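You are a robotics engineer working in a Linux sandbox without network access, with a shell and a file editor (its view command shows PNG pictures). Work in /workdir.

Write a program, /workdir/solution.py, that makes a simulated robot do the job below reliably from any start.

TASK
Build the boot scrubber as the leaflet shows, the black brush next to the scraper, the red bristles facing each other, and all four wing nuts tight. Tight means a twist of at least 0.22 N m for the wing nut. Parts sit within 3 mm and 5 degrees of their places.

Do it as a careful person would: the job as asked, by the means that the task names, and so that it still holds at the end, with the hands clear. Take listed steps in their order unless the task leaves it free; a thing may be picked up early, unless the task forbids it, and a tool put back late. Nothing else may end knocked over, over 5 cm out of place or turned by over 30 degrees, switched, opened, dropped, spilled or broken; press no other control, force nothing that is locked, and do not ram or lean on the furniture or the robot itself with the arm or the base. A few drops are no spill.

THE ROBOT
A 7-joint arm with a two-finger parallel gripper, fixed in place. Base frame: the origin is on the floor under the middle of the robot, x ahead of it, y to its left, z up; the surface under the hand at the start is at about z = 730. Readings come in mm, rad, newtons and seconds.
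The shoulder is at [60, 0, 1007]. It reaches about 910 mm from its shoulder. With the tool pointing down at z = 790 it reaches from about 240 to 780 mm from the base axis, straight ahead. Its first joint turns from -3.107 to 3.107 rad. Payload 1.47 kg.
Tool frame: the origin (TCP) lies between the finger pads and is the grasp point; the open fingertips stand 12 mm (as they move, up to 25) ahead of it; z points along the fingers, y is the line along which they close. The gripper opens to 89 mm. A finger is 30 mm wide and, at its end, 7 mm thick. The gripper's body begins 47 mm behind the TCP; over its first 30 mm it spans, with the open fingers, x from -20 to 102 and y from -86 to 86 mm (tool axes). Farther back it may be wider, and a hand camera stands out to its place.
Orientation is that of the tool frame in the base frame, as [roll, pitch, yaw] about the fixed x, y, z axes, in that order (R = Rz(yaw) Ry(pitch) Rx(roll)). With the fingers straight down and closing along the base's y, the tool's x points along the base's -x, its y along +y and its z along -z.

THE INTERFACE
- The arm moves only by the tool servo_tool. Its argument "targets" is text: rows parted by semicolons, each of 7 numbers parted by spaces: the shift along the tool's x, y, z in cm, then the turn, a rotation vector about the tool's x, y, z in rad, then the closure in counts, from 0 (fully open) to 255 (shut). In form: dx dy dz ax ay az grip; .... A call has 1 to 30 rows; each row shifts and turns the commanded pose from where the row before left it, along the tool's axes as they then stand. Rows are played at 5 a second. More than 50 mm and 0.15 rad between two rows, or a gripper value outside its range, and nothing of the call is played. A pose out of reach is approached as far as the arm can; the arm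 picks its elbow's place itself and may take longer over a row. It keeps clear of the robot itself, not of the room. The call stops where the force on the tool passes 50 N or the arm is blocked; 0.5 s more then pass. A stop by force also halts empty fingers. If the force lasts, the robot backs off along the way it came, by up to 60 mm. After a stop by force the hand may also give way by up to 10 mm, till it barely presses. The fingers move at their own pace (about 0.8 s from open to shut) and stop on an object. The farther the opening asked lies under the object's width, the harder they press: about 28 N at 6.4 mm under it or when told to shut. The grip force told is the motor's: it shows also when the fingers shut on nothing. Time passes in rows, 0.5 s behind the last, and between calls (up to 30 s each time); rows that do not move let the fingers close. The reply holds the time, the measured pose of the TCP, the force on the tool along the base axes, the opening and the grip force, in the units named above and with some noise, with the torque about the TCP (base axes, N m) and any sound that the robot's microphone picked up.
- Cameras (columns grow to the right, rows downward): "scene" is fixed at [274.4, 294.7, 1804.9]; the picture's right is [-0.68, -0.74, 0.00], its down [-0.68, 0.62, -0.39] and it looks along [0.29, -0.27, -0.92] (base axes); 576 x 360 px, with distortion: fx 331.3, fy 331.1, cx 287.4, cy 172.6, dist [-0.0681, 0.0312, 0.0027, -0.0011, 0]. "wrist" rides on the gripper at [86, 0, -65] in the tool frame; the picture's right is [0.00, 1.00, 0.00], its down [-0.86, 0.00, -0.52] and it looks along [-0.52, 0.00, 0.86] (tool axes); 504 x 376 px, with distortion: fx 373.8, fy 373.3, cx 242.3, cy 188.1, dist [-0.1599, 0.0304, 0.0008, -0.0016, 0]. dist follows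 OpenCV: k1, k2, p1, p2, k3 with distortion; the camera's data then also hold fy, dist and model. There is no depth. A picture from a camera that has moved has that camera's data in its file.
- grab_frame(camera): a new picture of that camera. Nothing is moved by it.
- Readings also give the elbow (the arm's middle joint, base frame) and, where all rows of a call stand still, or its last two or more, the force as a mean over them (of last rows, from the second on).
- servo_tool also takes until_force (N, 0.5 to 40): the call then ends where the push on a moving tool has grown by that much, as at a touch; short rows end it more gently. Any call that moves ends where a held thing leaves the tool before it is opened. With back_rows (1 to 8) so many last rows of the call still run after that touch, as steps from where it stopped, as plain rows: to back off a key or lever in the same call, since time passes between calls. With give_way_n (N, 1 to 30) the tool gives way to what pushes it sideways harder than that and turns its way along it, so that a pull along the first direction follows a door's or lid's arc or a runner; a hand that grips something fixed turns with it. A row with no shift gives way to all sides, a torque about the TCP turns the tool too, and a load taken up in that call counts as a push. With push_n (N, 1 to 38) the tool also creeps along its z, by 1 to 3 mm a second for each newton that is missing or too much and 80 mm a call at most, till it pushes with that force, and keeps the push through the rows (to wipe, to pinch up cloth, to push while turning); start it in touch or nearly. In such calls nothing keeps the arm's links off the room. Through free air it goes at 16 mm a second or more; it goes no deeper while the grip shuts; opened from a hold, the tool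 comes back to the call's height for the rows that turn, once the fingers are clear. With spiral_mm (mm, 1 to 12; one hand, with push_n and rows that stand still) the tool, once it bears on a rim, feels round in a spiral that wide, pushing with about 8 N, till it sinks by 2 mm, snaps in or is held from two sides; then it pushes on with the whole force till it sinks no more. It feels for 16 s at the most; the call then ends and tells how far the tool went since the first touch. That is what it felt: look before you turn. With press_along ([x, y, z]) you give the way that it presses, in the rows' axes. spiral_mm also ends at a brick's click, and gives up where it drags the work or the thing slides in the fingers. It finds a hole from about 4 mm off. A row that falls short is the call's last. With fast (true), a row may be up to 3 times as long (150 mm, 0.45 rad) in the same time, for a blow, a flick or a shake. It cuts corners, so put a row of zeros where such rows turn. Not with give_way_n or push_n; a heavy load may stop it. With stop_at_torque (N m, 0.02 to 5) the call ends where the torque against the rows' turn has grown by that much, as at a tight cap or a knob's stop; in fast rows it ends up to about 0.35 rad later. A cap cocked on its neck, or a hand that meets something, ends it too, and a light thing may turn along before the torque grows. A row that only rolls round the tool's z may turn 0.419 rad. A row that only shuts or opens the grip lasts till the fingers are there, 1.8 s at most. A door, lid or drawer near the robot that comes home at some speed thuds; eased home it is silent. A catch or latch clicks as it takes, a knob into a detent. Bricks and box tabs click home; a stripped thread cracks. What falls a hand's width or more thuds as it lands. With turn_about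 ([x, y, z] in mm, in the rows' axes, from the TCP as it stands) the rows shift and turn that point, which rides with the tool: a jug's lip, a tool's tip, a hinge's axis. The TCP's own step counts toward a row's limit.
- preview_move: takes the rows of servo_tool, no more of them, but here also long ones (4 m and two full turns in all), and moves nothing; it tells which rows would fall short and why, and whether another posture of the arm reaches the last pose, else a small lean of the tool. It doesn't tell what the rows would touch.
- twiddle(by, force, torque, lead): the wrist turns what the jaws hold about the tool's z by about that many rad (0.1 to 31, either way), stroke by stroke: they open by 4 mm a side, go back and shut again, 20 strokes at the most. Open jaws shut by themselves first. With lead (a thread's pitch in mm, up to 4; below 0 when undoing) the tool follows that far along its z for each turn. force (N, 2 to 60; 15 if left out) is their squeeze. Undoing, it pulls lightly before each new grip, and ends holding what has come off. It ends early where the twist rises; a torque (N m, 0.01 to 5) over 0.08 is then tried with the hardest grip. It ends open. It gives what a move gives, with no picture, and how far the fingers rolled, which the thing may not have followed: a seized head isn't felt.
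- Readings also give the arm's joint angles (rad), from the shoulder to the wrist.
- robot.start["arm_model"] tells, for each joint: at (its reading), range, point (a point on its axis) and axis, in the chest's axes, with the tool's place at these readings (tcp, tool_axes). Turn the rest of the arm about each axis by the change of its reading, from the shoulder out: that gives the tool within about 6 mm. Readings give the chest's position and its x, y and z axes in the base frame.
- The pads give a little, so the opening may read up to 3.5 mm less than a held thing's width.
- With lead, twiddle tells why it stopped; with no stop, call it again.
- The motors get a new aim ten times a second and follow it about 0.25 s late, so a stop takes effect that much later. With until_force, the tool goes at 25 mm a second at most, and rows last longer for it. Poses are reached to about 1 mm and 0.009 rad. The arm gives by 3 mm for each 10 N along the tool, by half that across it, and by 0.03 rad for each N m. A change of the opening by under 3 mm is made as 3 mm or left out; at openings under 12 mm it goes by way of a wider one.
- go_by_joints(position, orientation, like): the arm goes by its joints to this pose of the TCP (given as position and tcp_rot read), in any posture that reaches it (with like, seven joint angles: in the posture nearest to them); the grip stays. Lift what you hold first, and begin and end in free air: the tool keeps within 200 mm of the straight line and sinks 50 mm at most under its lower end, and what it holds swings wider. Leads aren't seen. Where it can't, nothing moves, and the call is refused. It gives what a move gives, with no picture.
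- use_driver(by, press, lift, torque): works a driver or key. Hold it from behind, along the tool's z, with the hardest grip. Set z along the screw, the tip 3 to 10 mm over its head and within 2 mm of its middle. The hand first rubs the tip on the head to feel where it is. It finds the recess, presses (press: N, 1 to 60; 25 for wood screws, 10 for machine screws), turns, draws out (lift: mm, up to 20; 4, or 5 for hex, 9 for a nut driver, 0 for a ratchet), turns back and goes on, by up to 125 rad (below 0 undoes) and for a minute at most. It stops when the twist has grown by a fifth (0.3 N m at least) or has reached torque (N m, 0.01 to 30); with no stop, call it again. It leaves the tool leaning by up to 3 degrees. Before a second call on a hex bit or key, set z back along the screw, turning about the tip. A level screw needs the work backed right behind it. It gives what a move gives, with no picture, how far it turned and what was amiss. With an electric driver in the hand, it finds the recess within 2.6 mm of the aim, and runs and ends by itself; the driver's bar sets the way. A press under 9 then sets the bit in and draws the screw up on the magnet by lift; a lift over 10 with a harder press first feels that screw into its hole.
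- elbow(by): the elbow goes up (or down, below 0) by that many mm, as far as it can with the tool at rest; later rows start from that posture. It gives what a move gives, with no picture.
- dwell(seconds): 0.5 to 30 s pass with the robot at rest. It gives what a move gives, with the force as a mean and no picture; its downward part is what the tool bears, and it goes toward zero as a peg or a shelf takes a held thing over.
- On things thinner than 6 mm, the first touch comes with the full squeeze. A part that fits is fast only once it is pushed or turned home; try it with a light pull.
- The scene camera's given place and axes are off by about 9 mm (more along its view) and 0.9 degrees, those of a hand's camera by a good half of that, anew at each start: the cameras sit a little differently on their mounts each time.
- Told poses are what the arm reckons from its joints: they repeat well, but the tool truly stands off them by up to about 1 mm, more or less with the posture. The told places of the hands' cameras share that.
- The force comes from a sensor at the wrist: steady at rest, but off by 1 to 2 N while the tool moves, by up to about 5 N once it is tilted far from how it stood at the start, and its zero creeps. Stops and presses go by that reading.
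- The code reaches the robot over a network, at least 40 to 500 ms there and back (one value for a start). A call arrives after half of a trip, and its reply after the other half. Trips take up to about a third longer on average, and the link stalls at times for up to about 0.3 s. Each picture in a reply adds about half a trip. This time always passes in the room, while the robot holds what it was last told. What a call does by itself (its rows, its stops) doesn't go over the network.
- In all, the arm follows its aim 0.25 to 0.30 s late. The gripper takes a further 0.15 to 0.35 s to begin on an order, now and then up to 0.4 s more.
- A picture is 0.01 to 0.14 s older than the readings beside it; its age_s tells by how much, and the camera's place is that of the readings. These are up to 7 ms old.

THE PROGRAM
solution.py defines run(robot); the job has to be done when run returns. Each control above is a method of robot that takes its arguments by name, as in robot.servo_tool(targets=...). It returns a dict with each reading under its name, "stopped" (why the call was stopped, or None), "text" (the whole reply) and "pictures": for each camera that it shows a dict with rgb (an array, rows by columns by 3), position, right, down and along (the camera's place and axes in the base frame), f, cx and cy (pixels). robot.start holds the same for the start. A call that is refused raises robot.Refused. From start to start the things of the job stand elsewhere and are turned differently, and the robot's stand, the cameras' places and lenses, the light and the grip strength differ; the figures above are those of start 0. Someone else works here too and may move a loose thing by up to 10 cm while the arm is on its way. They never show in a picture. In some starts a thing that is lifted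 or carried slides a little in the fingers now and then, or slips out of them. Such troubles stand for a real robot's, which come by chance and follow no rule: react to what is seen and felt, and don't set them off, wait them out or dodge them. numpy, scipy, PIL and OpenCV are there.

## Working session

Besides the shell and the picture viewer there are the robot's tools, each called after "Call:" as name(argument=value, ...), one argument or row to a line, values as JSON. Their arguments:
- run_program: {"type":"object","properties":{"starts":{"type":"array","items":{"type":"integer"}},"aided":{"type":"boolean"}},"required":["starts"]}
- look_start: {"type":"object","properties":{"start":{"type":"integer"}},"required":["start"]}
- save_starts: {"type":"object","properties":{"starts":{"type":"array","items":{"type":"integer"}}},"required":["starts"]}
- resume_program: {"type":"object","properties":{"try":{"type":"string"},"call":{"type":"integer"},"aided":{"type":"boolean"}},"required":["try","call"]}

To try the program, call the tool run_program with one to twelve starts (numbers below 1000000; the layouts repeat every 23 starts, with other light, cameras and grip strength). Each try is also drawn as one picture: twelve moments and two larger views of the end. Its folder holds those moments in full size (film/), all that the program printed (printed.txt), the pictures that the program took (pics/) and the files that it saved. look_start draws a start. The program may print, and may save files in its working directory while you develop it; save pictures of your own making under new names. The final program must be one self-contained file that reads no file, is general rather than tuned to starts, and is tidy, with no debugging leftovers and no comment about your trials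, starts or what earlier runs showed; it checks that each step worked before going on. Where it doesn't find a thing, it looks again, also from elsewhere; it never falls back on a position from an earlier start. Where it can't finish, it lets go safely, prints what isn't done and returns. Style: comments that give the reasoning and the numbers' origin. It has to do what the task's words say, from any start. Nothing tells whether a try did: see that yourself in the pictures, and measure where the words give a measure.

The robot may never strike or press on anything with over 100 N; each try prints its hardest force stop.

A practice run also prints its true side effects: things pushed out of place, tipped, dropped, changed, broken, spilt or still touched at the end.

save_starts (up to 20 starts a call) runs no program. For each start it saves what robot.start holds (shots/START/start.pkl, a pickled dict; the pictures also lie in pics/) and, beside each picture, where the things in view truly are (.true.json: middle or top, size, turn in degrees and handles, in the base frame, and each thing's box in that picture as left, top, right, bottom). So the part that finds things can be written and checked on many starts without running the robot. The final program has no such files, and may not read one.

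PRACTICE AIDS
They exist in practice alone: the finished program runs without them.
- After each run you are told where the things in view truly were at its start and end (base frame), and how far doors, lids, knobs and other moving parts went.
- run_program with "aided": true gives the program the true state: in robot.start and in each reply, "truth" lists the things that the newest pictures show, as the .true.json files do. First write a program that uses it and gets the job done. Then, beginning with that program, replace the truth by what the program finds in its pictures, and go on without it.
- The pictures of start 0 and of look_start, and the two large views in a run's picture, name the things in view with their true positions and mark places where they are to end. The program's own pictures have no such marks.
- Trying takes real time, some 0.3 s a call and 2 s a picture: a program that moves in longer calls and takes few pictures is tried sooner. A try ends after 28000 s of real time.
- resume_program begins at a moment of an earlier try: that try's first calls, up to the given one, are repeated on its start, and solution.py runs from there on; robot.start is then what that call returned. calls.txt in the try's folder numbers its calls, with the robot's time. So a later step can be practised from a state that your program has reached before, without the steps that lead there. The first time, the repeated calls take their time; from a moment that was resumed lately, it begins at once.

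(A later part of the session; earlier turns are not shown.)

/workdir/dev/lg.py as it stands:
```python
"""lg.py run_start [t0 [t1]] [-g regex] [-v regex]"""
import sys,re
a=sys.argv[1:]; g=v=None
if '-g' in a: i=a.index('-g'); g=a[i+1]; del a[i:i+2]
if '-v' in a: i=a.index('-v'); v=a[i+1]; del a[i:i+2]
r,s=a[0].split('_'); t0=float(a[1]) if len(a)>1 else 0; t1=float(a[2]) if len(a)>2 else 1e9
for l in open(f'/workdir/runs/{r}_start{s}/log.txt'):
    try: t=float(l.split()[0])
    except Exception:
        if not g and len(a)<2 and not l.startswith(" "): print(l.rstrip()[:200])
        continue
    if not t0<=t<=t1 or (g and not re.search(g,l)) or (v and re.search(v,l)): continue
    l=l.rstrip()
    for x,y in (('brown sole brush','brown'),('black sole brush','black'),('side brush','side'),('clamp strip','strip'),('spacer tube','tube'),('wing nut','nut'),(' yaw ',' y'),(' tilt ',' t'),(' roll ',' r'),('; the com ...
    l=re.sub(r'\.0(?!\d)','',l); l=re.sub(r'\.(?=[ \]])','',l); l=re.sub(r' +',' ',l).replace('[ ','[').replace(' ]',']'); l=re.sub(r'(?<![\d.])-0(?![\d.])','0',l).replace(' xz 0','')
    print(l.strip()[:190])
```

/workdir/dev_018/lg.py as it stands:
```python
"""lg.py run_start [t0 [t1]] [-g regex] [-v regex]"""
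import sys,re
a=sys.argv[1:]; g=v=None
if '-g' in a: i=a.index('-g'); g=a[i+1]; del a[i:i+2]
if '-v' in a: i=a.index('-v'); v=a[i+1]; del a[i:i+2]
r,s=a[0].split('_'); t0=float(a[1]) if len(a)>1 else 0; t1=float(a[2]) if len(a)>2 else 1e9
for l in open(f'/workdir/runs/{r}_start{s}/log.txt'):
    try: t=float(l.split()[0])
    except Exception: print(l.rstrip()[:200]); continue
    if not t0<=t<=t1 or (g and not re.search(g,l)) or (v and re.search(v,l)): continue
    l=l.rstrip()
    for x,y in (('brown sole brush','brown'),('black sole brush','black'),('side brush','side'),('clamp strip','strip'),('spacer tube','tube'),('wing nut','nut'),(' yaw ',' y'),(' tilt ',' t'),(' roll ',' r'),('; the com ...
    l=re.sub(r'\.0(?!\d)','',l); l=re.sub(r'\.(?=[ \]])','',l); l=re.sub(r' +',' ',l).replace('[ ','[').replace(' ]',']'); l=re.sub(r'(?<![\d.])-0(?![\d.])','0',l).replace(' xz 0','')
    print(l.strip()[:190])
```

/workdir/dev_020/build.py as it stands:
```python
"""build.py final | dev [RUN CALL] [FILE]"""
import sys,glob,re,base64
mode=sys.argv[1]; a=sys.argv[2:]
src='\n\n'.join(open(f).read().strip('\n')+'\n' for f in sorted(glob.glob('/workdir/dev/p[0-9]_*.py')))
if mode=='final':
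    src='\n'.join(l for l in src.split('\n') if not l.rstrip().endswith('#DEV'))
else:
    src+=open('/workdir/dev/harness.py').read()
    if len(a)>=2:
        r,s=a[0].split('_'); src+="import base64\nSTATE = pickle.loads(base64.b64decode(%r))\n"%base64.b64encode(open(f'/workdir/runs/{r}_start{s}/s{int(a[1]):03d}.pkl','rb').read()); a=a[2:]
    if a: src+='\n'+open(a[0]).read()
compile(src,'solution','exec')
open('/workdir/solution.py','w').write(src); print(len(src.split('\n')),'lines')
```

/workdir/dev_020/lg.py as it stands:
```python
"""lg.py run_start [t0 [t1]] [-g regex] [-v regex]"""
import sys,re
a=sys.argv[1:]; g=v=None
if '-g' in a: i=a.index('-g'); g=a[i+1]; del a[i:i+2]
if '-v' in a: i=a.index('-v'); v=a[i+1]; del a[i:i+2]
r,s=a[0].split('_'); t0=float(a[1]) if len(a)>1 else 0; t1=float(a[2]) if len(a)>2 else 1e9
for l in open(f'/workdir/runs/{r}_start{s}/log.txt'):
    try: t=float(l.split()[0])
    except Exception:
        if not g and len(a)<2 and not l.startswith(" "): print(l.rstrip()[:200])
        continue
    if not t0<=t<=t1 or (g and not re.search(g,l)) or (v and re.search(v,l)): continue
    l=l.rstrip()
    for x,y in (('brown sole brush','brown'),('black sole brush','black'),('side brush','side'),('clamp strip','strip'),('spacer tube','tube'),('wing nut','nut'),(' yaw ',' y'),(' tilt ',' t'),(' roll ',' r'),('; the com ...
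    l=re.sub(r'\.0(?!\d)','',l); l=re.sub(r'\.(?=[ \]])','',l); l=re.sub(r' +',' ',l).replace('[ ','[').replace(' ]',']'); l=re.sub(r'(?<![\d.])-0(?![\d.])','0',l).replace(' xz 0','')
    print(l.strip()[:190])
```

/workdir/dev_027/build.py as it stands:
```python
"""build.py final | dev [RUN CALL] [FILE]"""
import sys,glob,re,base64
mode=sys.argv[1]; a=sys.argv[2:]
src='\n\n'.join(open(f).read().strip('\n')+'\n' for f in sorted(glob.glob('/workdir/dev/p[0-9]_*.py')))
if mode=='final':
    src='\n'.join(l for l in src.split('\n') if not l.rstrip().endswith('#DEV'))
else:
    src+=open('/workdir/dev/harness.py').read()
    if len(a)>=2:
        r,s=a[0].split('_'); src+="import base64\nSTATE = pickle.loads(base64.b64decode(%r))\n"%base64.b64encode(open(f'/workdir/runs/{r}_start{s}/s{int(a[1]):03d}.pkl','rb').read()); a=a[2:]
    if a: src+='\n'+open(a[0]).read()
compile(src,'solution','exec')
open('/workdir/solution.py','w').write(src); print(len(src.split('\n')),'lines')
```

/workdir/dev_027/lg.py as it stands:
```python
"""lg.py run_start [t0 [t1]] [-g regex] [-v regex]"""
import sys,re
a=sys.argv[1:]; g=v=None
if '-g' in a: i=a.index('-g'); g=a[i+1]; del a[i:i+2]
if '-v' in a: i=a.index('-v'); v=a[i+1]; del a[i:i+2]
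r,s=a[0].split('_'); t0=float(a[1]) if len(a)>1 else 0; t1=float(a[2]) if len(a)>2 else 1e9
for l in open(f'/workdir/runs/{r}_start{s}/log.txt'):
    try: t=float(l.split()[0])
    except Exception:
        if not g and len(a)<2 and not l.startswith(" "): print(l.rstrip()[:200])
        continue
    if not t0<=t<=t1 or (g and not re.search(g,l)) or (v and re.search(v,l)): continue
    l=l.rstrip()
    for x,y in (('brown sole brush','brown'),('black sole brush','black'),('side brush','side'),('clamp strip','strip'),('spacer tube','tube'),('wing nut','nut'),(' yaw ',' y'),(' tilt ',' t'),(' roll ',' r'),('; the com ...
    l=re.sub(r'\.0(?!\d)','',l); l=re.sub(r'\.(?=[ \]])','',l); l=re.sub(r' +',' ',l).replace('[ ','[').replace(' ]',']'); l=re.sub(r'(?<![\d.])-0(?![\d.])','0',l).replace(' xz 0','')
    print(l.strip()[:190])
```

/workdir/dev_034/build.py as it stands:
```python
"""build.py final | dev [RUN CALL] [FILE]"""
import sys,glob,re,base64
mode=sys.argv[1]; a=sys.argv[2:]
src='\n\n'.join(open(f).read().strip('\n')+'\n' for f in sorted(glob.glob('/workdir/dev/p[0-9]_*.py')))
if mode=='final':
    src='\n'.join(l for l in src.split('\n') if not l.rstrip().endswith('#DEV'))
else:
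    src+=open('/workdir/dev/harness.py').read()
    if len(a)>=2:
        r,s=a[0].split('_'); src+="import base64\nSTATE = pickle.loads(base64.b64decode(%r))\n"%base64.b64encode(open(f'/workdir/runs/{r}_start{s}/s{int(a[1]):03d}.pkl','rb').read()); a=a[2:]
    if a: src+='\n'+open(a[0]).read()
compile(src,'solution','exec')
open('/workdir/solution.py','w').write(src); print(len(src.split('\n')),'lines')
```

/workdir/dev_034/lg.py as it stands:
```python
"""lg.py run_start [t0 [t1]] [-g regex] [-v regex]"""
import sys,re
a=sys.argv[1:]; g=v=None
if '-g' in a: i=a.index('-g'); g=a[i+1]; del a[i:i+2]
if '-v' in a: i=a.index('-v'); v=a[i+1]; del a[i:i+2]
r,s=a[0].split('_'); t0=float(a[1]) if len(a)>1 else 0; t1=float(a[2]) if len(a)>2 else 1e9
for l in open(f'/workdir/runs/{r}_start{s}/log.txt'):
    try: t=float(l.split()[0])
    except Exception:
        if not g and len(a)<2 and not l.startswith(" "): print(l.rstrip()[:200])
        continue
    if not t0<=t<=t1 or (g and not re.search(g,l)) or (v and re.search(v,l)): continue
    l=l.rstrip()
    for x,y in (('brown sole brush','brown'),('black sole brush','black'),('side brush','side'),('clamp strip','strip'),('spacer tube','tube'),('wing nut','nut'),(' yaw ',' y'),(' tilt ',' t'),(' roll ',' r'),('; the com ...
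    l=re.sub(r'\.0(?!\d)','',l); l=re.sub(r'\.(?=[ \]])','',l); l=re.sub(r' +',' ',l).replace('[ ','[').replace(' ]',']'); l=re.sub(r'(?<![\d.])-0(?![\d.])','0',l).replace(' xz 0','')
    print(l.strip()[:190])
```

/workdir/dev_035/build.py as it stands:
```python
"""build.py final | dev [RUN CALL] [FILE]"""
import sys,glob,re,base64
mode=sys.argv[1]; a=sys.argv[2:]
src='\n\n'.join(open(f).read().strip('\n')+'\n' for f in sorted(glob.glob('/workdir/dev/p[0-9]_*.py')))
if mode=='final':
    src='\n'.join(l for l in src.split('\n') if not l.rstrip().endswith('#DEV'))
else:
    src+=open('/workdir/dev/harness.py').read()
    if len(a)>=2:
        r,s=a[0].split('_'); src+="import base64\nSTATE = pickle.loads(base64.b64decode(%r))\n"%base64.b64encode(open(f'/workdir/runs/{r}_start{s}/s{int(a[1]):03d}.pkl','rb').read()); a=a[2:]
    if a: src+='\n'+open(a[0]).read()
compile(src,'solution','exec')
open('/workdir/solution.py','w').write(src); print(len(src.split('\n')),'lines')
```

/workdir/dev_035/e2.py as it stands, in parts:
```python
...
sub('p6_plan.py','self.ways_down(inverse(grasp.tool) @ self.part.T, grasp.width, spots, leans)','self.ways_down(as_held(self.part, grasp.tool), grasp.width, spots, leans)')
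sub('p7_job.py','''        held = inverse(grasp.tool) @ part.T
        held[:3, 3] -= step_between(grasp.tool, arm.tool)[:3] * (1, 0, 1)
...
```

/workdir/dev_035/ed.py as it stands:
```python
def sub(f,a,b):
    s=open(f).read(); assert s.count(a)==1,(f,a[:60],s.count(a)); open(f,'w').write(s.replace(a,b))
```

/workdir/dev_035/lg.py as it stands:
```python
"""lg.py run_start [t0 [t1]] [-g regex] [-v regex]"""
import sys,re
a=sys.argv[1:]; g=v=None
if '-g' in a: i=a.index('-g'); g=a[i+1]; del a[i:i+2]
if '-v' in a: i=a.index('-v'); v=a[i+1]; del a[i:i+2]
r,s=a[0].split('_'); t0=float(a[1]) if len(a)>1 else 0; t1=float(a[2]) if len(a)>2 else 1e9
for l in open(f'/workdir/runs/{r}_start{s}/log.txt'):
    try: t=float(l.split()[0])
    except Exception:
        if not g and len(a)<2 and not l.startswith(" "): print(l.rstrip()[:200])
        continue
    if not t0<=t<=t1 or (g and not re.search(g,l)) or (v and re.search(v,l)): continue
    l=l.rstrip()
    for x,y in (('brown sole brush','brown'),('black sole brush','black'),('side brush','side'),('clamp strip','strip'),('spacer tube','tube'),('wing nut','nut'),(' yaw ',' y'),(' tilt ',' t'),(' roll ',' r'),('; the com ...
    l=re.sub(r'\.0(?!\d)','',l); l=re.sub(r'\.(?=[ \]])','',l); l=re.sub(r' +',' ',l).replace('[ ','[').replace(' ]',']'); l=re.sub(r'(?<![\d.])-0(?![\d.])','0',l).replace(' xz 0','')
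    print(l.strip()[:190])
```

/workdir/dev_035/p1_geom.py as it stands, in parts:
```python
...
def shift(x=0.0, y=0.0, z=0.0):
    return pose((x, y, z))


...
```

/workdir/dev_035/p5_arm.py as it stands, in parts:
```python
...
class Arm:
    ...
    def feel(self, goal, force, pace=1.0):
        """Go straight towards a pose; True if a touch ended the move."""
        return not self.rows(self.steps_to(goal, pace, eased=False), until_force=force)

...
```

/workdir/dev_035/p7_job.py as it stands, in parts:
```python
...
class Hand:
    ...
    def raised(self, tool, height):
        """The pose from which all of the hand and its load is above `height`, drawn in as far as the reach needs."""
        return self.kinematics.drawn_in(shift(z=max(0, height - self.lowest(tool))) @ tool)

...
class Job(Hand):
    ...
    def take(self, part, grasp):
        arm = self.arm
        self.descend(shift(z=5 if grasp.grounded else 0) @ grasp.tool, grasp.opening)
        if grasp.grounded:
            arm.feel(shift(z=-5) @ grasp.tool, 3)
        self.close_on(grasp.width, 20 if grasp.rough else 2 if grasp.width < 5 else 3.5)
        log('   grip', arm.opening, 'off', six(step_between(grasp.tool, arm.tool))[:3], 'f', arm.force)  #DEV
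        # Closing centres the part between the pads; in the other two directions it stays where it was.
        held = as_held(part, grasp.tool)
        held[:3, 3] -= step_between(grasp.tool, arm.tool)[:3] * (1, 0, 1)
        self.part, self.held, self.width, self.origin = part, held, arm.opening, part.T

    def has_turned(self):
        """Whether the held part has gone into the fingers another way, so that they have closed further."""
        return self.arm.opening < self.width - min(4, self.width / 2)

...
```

```bash
cd /workdir/dev; sed -n 40,50p ../runs/035_start304/trace.txt | cut -c1-260; grep -n "" ../runs/035_start304/calls.txt | sed -n 58,70p | cut -c1-330; cat harness.py | head -120
```

```text
55 117.5 servo_tool 11 {'until_force': 10} [747.7, -53.9, 812.6] f [-0.6, -0.2, 0.9] t [0.04, -0.02, 0.02] w 0.0 21.9 q [0.0, 0.96, -0.04, 1.06, -0.16, 1.13, 1.61] stopped in row 11: the force on the tool changed by as much as was ask []
56 118.9 servo_tool 3 {} [746.2, -53.7, 887.6] f [-0.6, 0.5, 0.0] t [-0.07, -0.08, 0.03] w 88.4 0.1 q [0.0, 0.88, -0.05, 0.98, -0.14, 1.28, 1.59]  []
57 121.6 go_by_joints  {} [764.9, -325.3, 898.4] f [0.0, -0.2, 0.0] t [0.05, -0.01, 0.04] w 88.4 0.1 q [-0.43, 0.87, 0.0, 1.11, -0.05, 0.72, 0.1]  []
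59 126.2 go_by_joints  {} [781.0, -332.6, 906.4] f [0.1, -0.5, 0.0] t [0.08, 0.02, 0.05] w 88.4 0.0 q [-0.41, 0.95, -0.03, 0.96, -0.0, 0.78, 1.64]  []
60 127.5 servo_tool 3 {} [780.5, -332.1, 838.7] f [0.4, -0.3, 0.4] t [0.07, 0.07, 0.03] w 70.4 0.0 q [-0.4, 1.02, -0.04, 1.03, 0.0, 0.64, 1.64]  []
62 132.9 servo_tool 13 {'until_force': 6} [780.6, -333.0, 777.1] f [0.1, -0.4, -0.2] t [0.06, -0.01, 0.06] w 70.4 0.0 q [-0.4, 1.13, -0.04, 1.01, 0.01, 0.55, 1.64]  []
63 135.0 servo_tool 1 {} [782.4, -333.5, 785.2] f [-1.0, -0.2, 6.8] t [0.07, 0.05, 0.06] w 41.2 27.2 q [-0.4, 1.12, -0.04, 1.01, 0.01, 0.55, 1.64]  []
64 136.1 servo_tool 5 {} [782.1, -333.2, 788.9] f [0.1, -0.3, 2.1] t [0.06, 0.04, 0.04] w 34.0 25.5 q [-0.4, 1.11, -0.04, 1.02, 0.02, 0.56, 1.64] stopped in row 2: the force on the tool passed its limit at 50 N (the  []
65 137.0 servo_tool 1 {} [782.1, -333.2, 788.9] f [0.1, -0.4, 2.7] t [0.07, 0.03, 0.04] w 34.0 25.9 q [-0.4, 1.11, -0.04, 1.02, 0.02, 0.56, 1.64]  []
66 138.9 servo_tool 5 {} [780.2, -332.7, 905.8] f [0.3, -0.2, -0.6] t [0.06, 0.06, 0.04] w 34.0 26.3 q [-0.39, 0.94, -0.06, 0.98, 0.03, 0.76, 1.63]  []
67 142.2 go_by_joints  {} [368.7, -244.5, 905.1] f [0.2, 0.0, -0.4] t [-0.02, 0.03, 0.02] w 34.0 26.4 q [-0.72, -0.15, -0.06, 2.4, 0.27, 0.94, -0.28]  []
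58:58 121.8 s grab_frame
59:59 126.2 s go_by_joints
60:60 127.5 s servo_tool
61:61 127.7 s grab_frame
62:62 132.9 s servo_tool
63:63 135.0 s servo_tool
64:64 136.1 s servo_tool
65:65 137.0 s servo_tool
66:66 138.9 s servo_tool
67:67 142.2 s go_by_joints
68:68 142.4 s grab_frame
69:69 143.8 s servo_tool
70:70 147.4 s servo_tool

# ---- development harness ----
import pickle, time, traceback
np.set_printoptions(precision=1, suppress=True, linewidth=200)
LOG = {'n': 0, 'f': None, 'arm': None, 't0': time.time()}
def log(*a):
    if LOG['f'] is None: LOG['f'] = open('log.txt', 'w')
    arm = LOG['arm']
    print('%6.1f' % (arm.clock if arm else 0), *[round(float(x), 2) if isinstance(x, (float, np.floating)) else x for x in a], file=LOG['f'], flush=True)
def keep(view):
    LOG['n'] += 1; view.n = LOG['n']
    pickle.dump(dict(picture=LOG['pic'], opening=view.opening, mount=view.mount, balance=LOG['arm'].balance if LOG['arm'] else np.ones(3), truth=LOG['truth']), open('v%03d.pkl' % LOG['n'], 'wb'))
    view.truth = LOG['truth']
def note(view, parts, held=False):
    pickle.dump([(kname(p.kind), p.T, held) for p in parts], open('n%03d.pkl' % view.n, 'wb'))
def kname(k): return k.name + ('' if k is k.proper else '/%.0f' % (np.degrees(np.arctan2(k.proper_pose[2, 1], k.proper_pose[2, 2])) % 360))
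def desc(p):
    t = np.degrees(np.arccos(np.clip(p.T[2, 2], -1, 1)))
    return f"{kname(p.kind)} {p.middle.round(1)} yaw {heading(p.T):.0f} tilt {t:.0f} xz {np.degrees(np.arcsin(np.clip(p.T[2, 0], -1, 1))):.0f}"
def true_of(p, view):
    L = [t for t in (view.truth or []) if p.kind.name in t['name']]
    if not L: return ''
    t = min(L, key=lambda t: np.linalg.norm(t['centre'] - p.middle))
    return f"| true {t['centre']} yaw {t['yaw']} tilt {t['tilt']}"
def six(step): return np.r_[step[:3], np.degrees(step[3:])].round(1)
class Spy:
    def __init__(s, robot):
        s.robot = robot; s.start = robot.start; s.Refused = robot.Refused; s.n = 0
        if STATE:
            s.n = STATE['call']; LOG['call'] = s.n
        LOG['start'] = {k: v for k, v in s.start.items() if k not in ('pictures', 'truth')}; LOG['last'] = LOG['start']
    def __getattr__(s, name):
        def call(**k):
            r = getattr(s.robot, name)(**k)
            s.n += 1; LOG['call'] = s.n
            if name == 'grab_frame': LOG['pic'] = r['pictures'][k['camera']]; LOG['truth'] = r.get('truth')
            else:
                LOG['last'] = {a: r[a] for a in ('position', 'tcp_rot', 'joint angles', 'grip_width', 'wrist_force', 'wrist_torque', 'gripper_force', 'stopped', 'clock')}
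                extra = [l for l in r['text'].split('\n') if l.split(':')[0] in ('sound', 'heard', 'the tool went since the first touch') or 'thud' in l or 'crack' in l]
                with open('trace.txt', 'a') as f:
                    print(s.n, r['clock'], name, k['targets'].count(';') + 1 if 'targets' in k else '', {a: b for a, b in k.items() if a not in ('targets', 'like', 'position', 'orientation')}, r['position'], 'f', r['wrist_force'], 't', r['wrist_torque'], 'w', r['grip_width'], r['gripper_force'], 'q', np.round(r['joint angles'], 2).tolist(), (r['stopped'] or '')[:70], extra, file=f)
                if extra and 'touch' not in extra[0]: log('SOUND', extra)
            return r
        return call
def attitude(T): return 'yaw %.0f tilt %.0f roll %.0f' % (heading(T), np.degrees(np.arcsin(T[2, 0])), np.degrees(np.arcsin(T[2, 1])))
STATE = None
def checkpoint(job):
    a, S = job.arm, job.scene
    pickle.dump(dict(call=LOG['call'], n=LOG['n'], start=LOG['start'], last=LOG['last'], base=S.base, board=S.board, safe=job.safe_height,
                     parts=[dict(p.__dict__, kind=kname(p.kind)) for p in S.parts], arm={k: getattr(a, k) for k in ('mount', 'balance', 'offsets', 'closure', 'aim')}), open('s%03d.pkl' % LOG['call'], 'wb'))
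def restore(job):
    if not STATE: return
    job.arm.__dict__.update(STATE['arm']); job.scene = Scene(STATE['base']); job.scene.board = STATE.get('board', STATE['base']); job.safe_height = STATE['safe']; job.bench_middle = job.scene.board[1, 3]; LOG['n'] = STATE['n']
    for d in STATE['parts']:
        p = Part(None, None); p.__dict__.update(d); p.kind = next(k for k in KINDS if kname(k) == d['kind']); job.scene.parts.append(p)
    pickle.dump((job.arm.mount, job.arm.balance, job.scene.base), open('calibration.pkl', 'wb'))
def log_hand(job, view, held):
    H = job.held if held is None else held; p = Part(job.part.kind, view.tool @ H); note(view, [p], True)
    d = six(np.r_[(H - job.held)[:3, 3], vector_of(H[:3, :3] @ job.held[:3, :3].T)])
    log('   in hand', view.n, 'DOUBT' * (held is None), d[[0, 2, 4]], np.array(getattr(view, 'rating', ())).round(2).tolist(), 'w', job.arm.opening, desc(p), true_of(p, view))
```

```bash
cd /workdir/dev; cat short.py; cat ed.py; grep -h "hardest\|force stop" -r ../runs/03[045]_start*/printed.txt | head; grep -l "passed its limit" ../runs/0[23]*_start*/trace.txt | while read f; do grep -H "passed its limit" $f | sed 's/ f \[.*stopped in/ /' | cut -c1-170; done
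```

```text
STEPS = STEPS[:2]
def _b(self):
    self.persist(lambda: self.scene, lambda: self.survey(self.find_base()), 3, "the base was not found")
    for kind, seats in STEPS: self.carry_out(kind, seats)
Job.build = _b
def sub(f,a,b):
    s=open(f).read(); assert s.count(a)==1,(f,a[:60],s.count(a)); open(f,'w').write(s.replace(a,b))
../runs/028_start140/trace.txt:224 517.6 go_by_joints  {} [437.5, 626.9, 897.4] f [-1.1, 2.2, -5.5] t [-0.08, -0.02, -0.04] w 88.8 0.1 q [0.9, 0.81, 0.06, 1.16, 0.41, 0.9
../runs/028_start140/trace.txt:226 520.4 go_by_joints  {} [425.8, 621.7, 922.8] f [-0.9, 0.1, -0.1] t [-0.07, -0.06, -0.07] w 88.8 0.0 q [0.93, 0.7, 0.07, 1.28, 0.26, 0.8
../runs/028_start140/trace.txt:229 524.5 go_by_joints  {} [423.1, 635.2, 904.4] f [-1.7, 0.2, -0.9] t [-0.01, -0.19, -0.12] w 88.8 0.1 q [1.0, 0.64, 0.05, 1.54, 0.06, 0.4
../runs/035_start304/trace.txt:64 136.1 servo_tool 5 {} [782.1, -333.2, 788.9]  row 2: the force on the tool passed its limit at 50 N (the  []
```

```bash
cd /workdir/dev; python3 - <<'E'
from ed import sub
sub('p7_job.py','''        self.part, self.held, self.width, self.origin = part, held, arm.opening, part.T

    def has_turned''','''        self.part, self.held, self.width, self.origin = part, held, arm.opening, part.T
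        if grasp.rough:    # it may settle in the fingers with a jerk as it leaves the ground, so that is done slowly
            arm.feel(self.raised(shift(z=20) @ arm.target, 0), 15, 3)

    def has_turned''')
E
python3 build.py dev 035_304 55 short.py
```

```text
2316 lines
```

Call:
resume_program(
  try="035_start304",
  call=55,
  aided=true,
)

```text
start 304: the program ran to its end; ended at 193 s after 37 calls; force stops 0; side effects: none; picture: runs/036_start304/film.png
truly, at the start (base frame, mm): black sole brush middle [789.0, -338.0, 760.0], turned -118.0 degrees; brown sole brush middle [706.0, -359.0, 760.0], turned -90.0 degrees; brown sole brush middle [634.0, -359.0, 760.0], turned -90.0 degrees; mud scraper middle [573.0, -359.0, 766.0], turned -90.0 degrees; side brush middle [698.0, 288.0, 758.0], turned -90.0 degrees; clamp strip middle [698.0, 113.0, 751.0], turned -90.0 degrees; side brush middle [698.0, 196.0, 758.0], turned -90.0 degrees; clamp strip middle [698.0, -231.0, 751.0], turned -90.0 degrees; spacer tube middle [578.0, 257.0, 759.0], turned 92.0 degrees; spacer tube middle [533.0, 240.0, 759.0], turned -90.0 degrees; spacer tube middle [434.0, 104.0, 748.0], turned 15.0 degrees; spacer tube middle [498.0, 7.0, 759.0], turned -155.0 degrees; wing nut middle [522.0, -134.0, 749.0], turned -180.0 degrees; wing nut middle [474.0, -234.0, 737.0], turned -117.0 degrees; wing nut middle [528.0, -376.0, 749.0], turned -121.0 degrees; wing nut middle [442.0, -401.0, 738.0], turned -67.0 degrees
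truly, at the end (base frame, mm): black sole brush middle [623.0, -58.0, 767.0], turned -90.0 degrees; brown sole brush middle [747.0, -59.0, 767.0], turned -90.0 degrees; brown sole brush middle [686.0, -58.0, 767.0], turned -90.0 degrees; mud scraper middle [573.0, -359.0, 766.0], turned -90.0 degrees; side brush middle [698.0, 288.0, 758.0], turned -90.0 degrees; clamp strip middle [698.0, 113.0, 751.0], turned -90.0 degrees; side brush middle [698.0, 196.0, 758.0], turned -90.0 degrees; clamp strip middle [698.0, -231.0, 751.0], turned -90.0 degrees; spacer tube middle [578.0, 257.0, 759.0], turned 92.0 degrees; spacer tube middle [533.0, 240.0, 759.0], turned -90.0 degrees; spacer tube middle [434.0, 104.0, 748.0], turned 15.0 degrees; spacer tube middle [498.0, 7.0, 759.0], turned -155.0 degrees; wing nut middle [525.0, -134.0, 749.0], turned -180.0 degrees; wing nut middle [474.0, -234.0, 737.0], turned -117.0 degrees; wing nut middle [529.0, -374.0, 749.0], turned -121.0 degrees; wing nut middle [442.0, -401.0, 738.0], turned -67.0 degrees
The boot scrubber is built, and its four wing nuts are tight.
```

```bash
cd /workdir/dev; python3 lg.py 036_304 | cut -c1-200; sed -n 4,12p ../runs/036_start304/trace.txt | cut -c1-260
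```

```text
117.5 fetch black [788.1 -337.9 760.5] y62 t0 call 55
122.3 seen 16 black [788.8 -337.2 760.5] y62 t0 [1 1] | [789 -338 760] y-118 t0
129.1 seen 17 black [788.8 -337.4 760.6] y62 t0 [0.95 0.92] | [789 -338 760] y-118 t0
129.1 plan stage y-118 t0 r-26 w 44 70 cost 152 rough -> [372.5 -240.6 730.3] y-38 t0 r-26
136.7 astray [1.9 -0.4 7.6] [-0.8 -0.3 7] 1 {} False
136.7 grip 41.6 off [-0.6 -5 -6] f [-0.8 -0.3 7]
143.5 in hand 18 DOUBT [0 0 0] [] w 34 black [372.4 -240 880.1] y142 t0 | [374 -240 874] y-38 t13
148.6 put down dz 9.04 True
151.7 fetch black [372.3 -240.3 758.3] y142 t0 call 71
154.7 seen 19 black [373.6 -239.1 749.6] y142 t0 [1 1] | [375 -239 749] y-38 t0
163.6 seen 20 black [373.9 -239.3 749.6] y142 t0 [0.98 0.97] | [375 -239 749] y-38 t0
163.6 plan final y-38 t10 r0 w 40 58 cost 10 -> [621.8 -59.6 748.3] y-90 t10 r0
170.6 grip 40 off [0.2 0 0.3] f [0.1 0.2 0.5]
175.4 in hand 21 [0.4 0.1 0] [72 0.88] w 40 black [621.7 -59.1 880.1] y90 t0 | [623 -58 879] y-90 t0
181.4 lowered [0.4 0.4 4.8] drop 4.29 f [0.9 0.1 1.3]
188.5 pressed 0 1.06 f [-0.1 0.1 1.1]
188.5 end 245.97
60 129.1 servo_tool 3 {} [781.4, -330.9, 839.2] f [0.0, -0.3, 0.0] t [0.06, 0.0, 0.05] w 70.4 0.1 q [-0.41, 1.02, -0.02, 1.03, -0.02, 0.64, 1.65]  []
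62 134.6 servo_tool 13 {'until_force': 6} [781.4, -331.5, 776.8] f [0.2, -0.3, 0.4] t [0.08, 0.04, 0.05] w 70.4 0.1 q [-0.41, 1.13, -0.03, 1.01, -0.01, 0.55, 1.65]  []
63 136.7 servo_tool 1 {} [783.3, -332.1, 784.7] f [-0.8, -0.3, 7.0] t [0.05, 0.06, 0.05] w 41.6 27.8 q [-0.41, 1.12, -0.03, 1.0, -0.01, 0.56, 1.65]  []
64 138.8 servo_tool 7 {'until_force': 15} [781.2, -331.3, 796.6] f [0.2, -0.1, -0.6] t [0.04, 0.04, 0.02] w 34.0 28.0 q [-0.41, 1.09, -0.03, 1.03, -0.01, 0.57, 1.65]  []
65 140.4 servo_tool 4 {} [781.3, -331.1, 905.5] f [0.2, -0.2, -0.8] t [0.05, 0.04, 0.04] w 34.0 27.8 q [-0.4, 0.95, -0.04, 0.97, 0.0, 0.78, 1.64]  []
66 143.5 go_by_joints  {} [368.6, -244.2, 903.9] f [0.1, 0.1, -0.5] t [-0.02, 0.02, 0.01] w 34.0 28.2 q [-0.73, -0.15, -0.05, 2.4, 0.27, 0.94, -0.28]  []
68 145.1 servo_tool 3 {} [368.7, -245.0, 828.0] f [0.3, -0.4, -0.7] t [0.06, 0.06, 0.04] w 34.0 27.9 q [-0.71, 0.01, -0.05, 2.48, 0.35, 0.71, -0.37]  []
69 148.6 servo_tool 13 {'until_force': 4} [368.5, -244.1, 782.3] f [0.0, 0.1, 0.8] t [0.0, 0.03, 0.02] w 34.0 27.8 q [-0.7, 0.13, -0.04, 2.5, 0.44, 0.58, -0.45] stopped in row 13: the force on the tool changed by as much as was ask []
70 149.9 servo_tool 1 {} [368.4, -244.1, 782.2] f [0.1, 0.0, 0.3] t [0.0, 0.02, 0.02] w 43.2 0.1 q [-0.7, 0.13, -0.04, 2.5, 0.44, 0.58, -0.45]  []
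```

```bash
cd /workdir/dev; python3 build.py final; python3 lint.py; grep -n "DEV\|log(\|pickle\|LOG" ../solution.py | head; python3 build.py dev
```

```text
2194 lines
unused top ['run']
attrs stored, never read []
undefined x top
undefined y top
undefined z top
undefined p top
undefined s top
undefined side top
undefined solid top
188:            "black": black * (1 + 1.2 * np.log(np.clip(80 / light, 1, 2.6))),
199:            "shade": -np.log(light),
2308 lines
```

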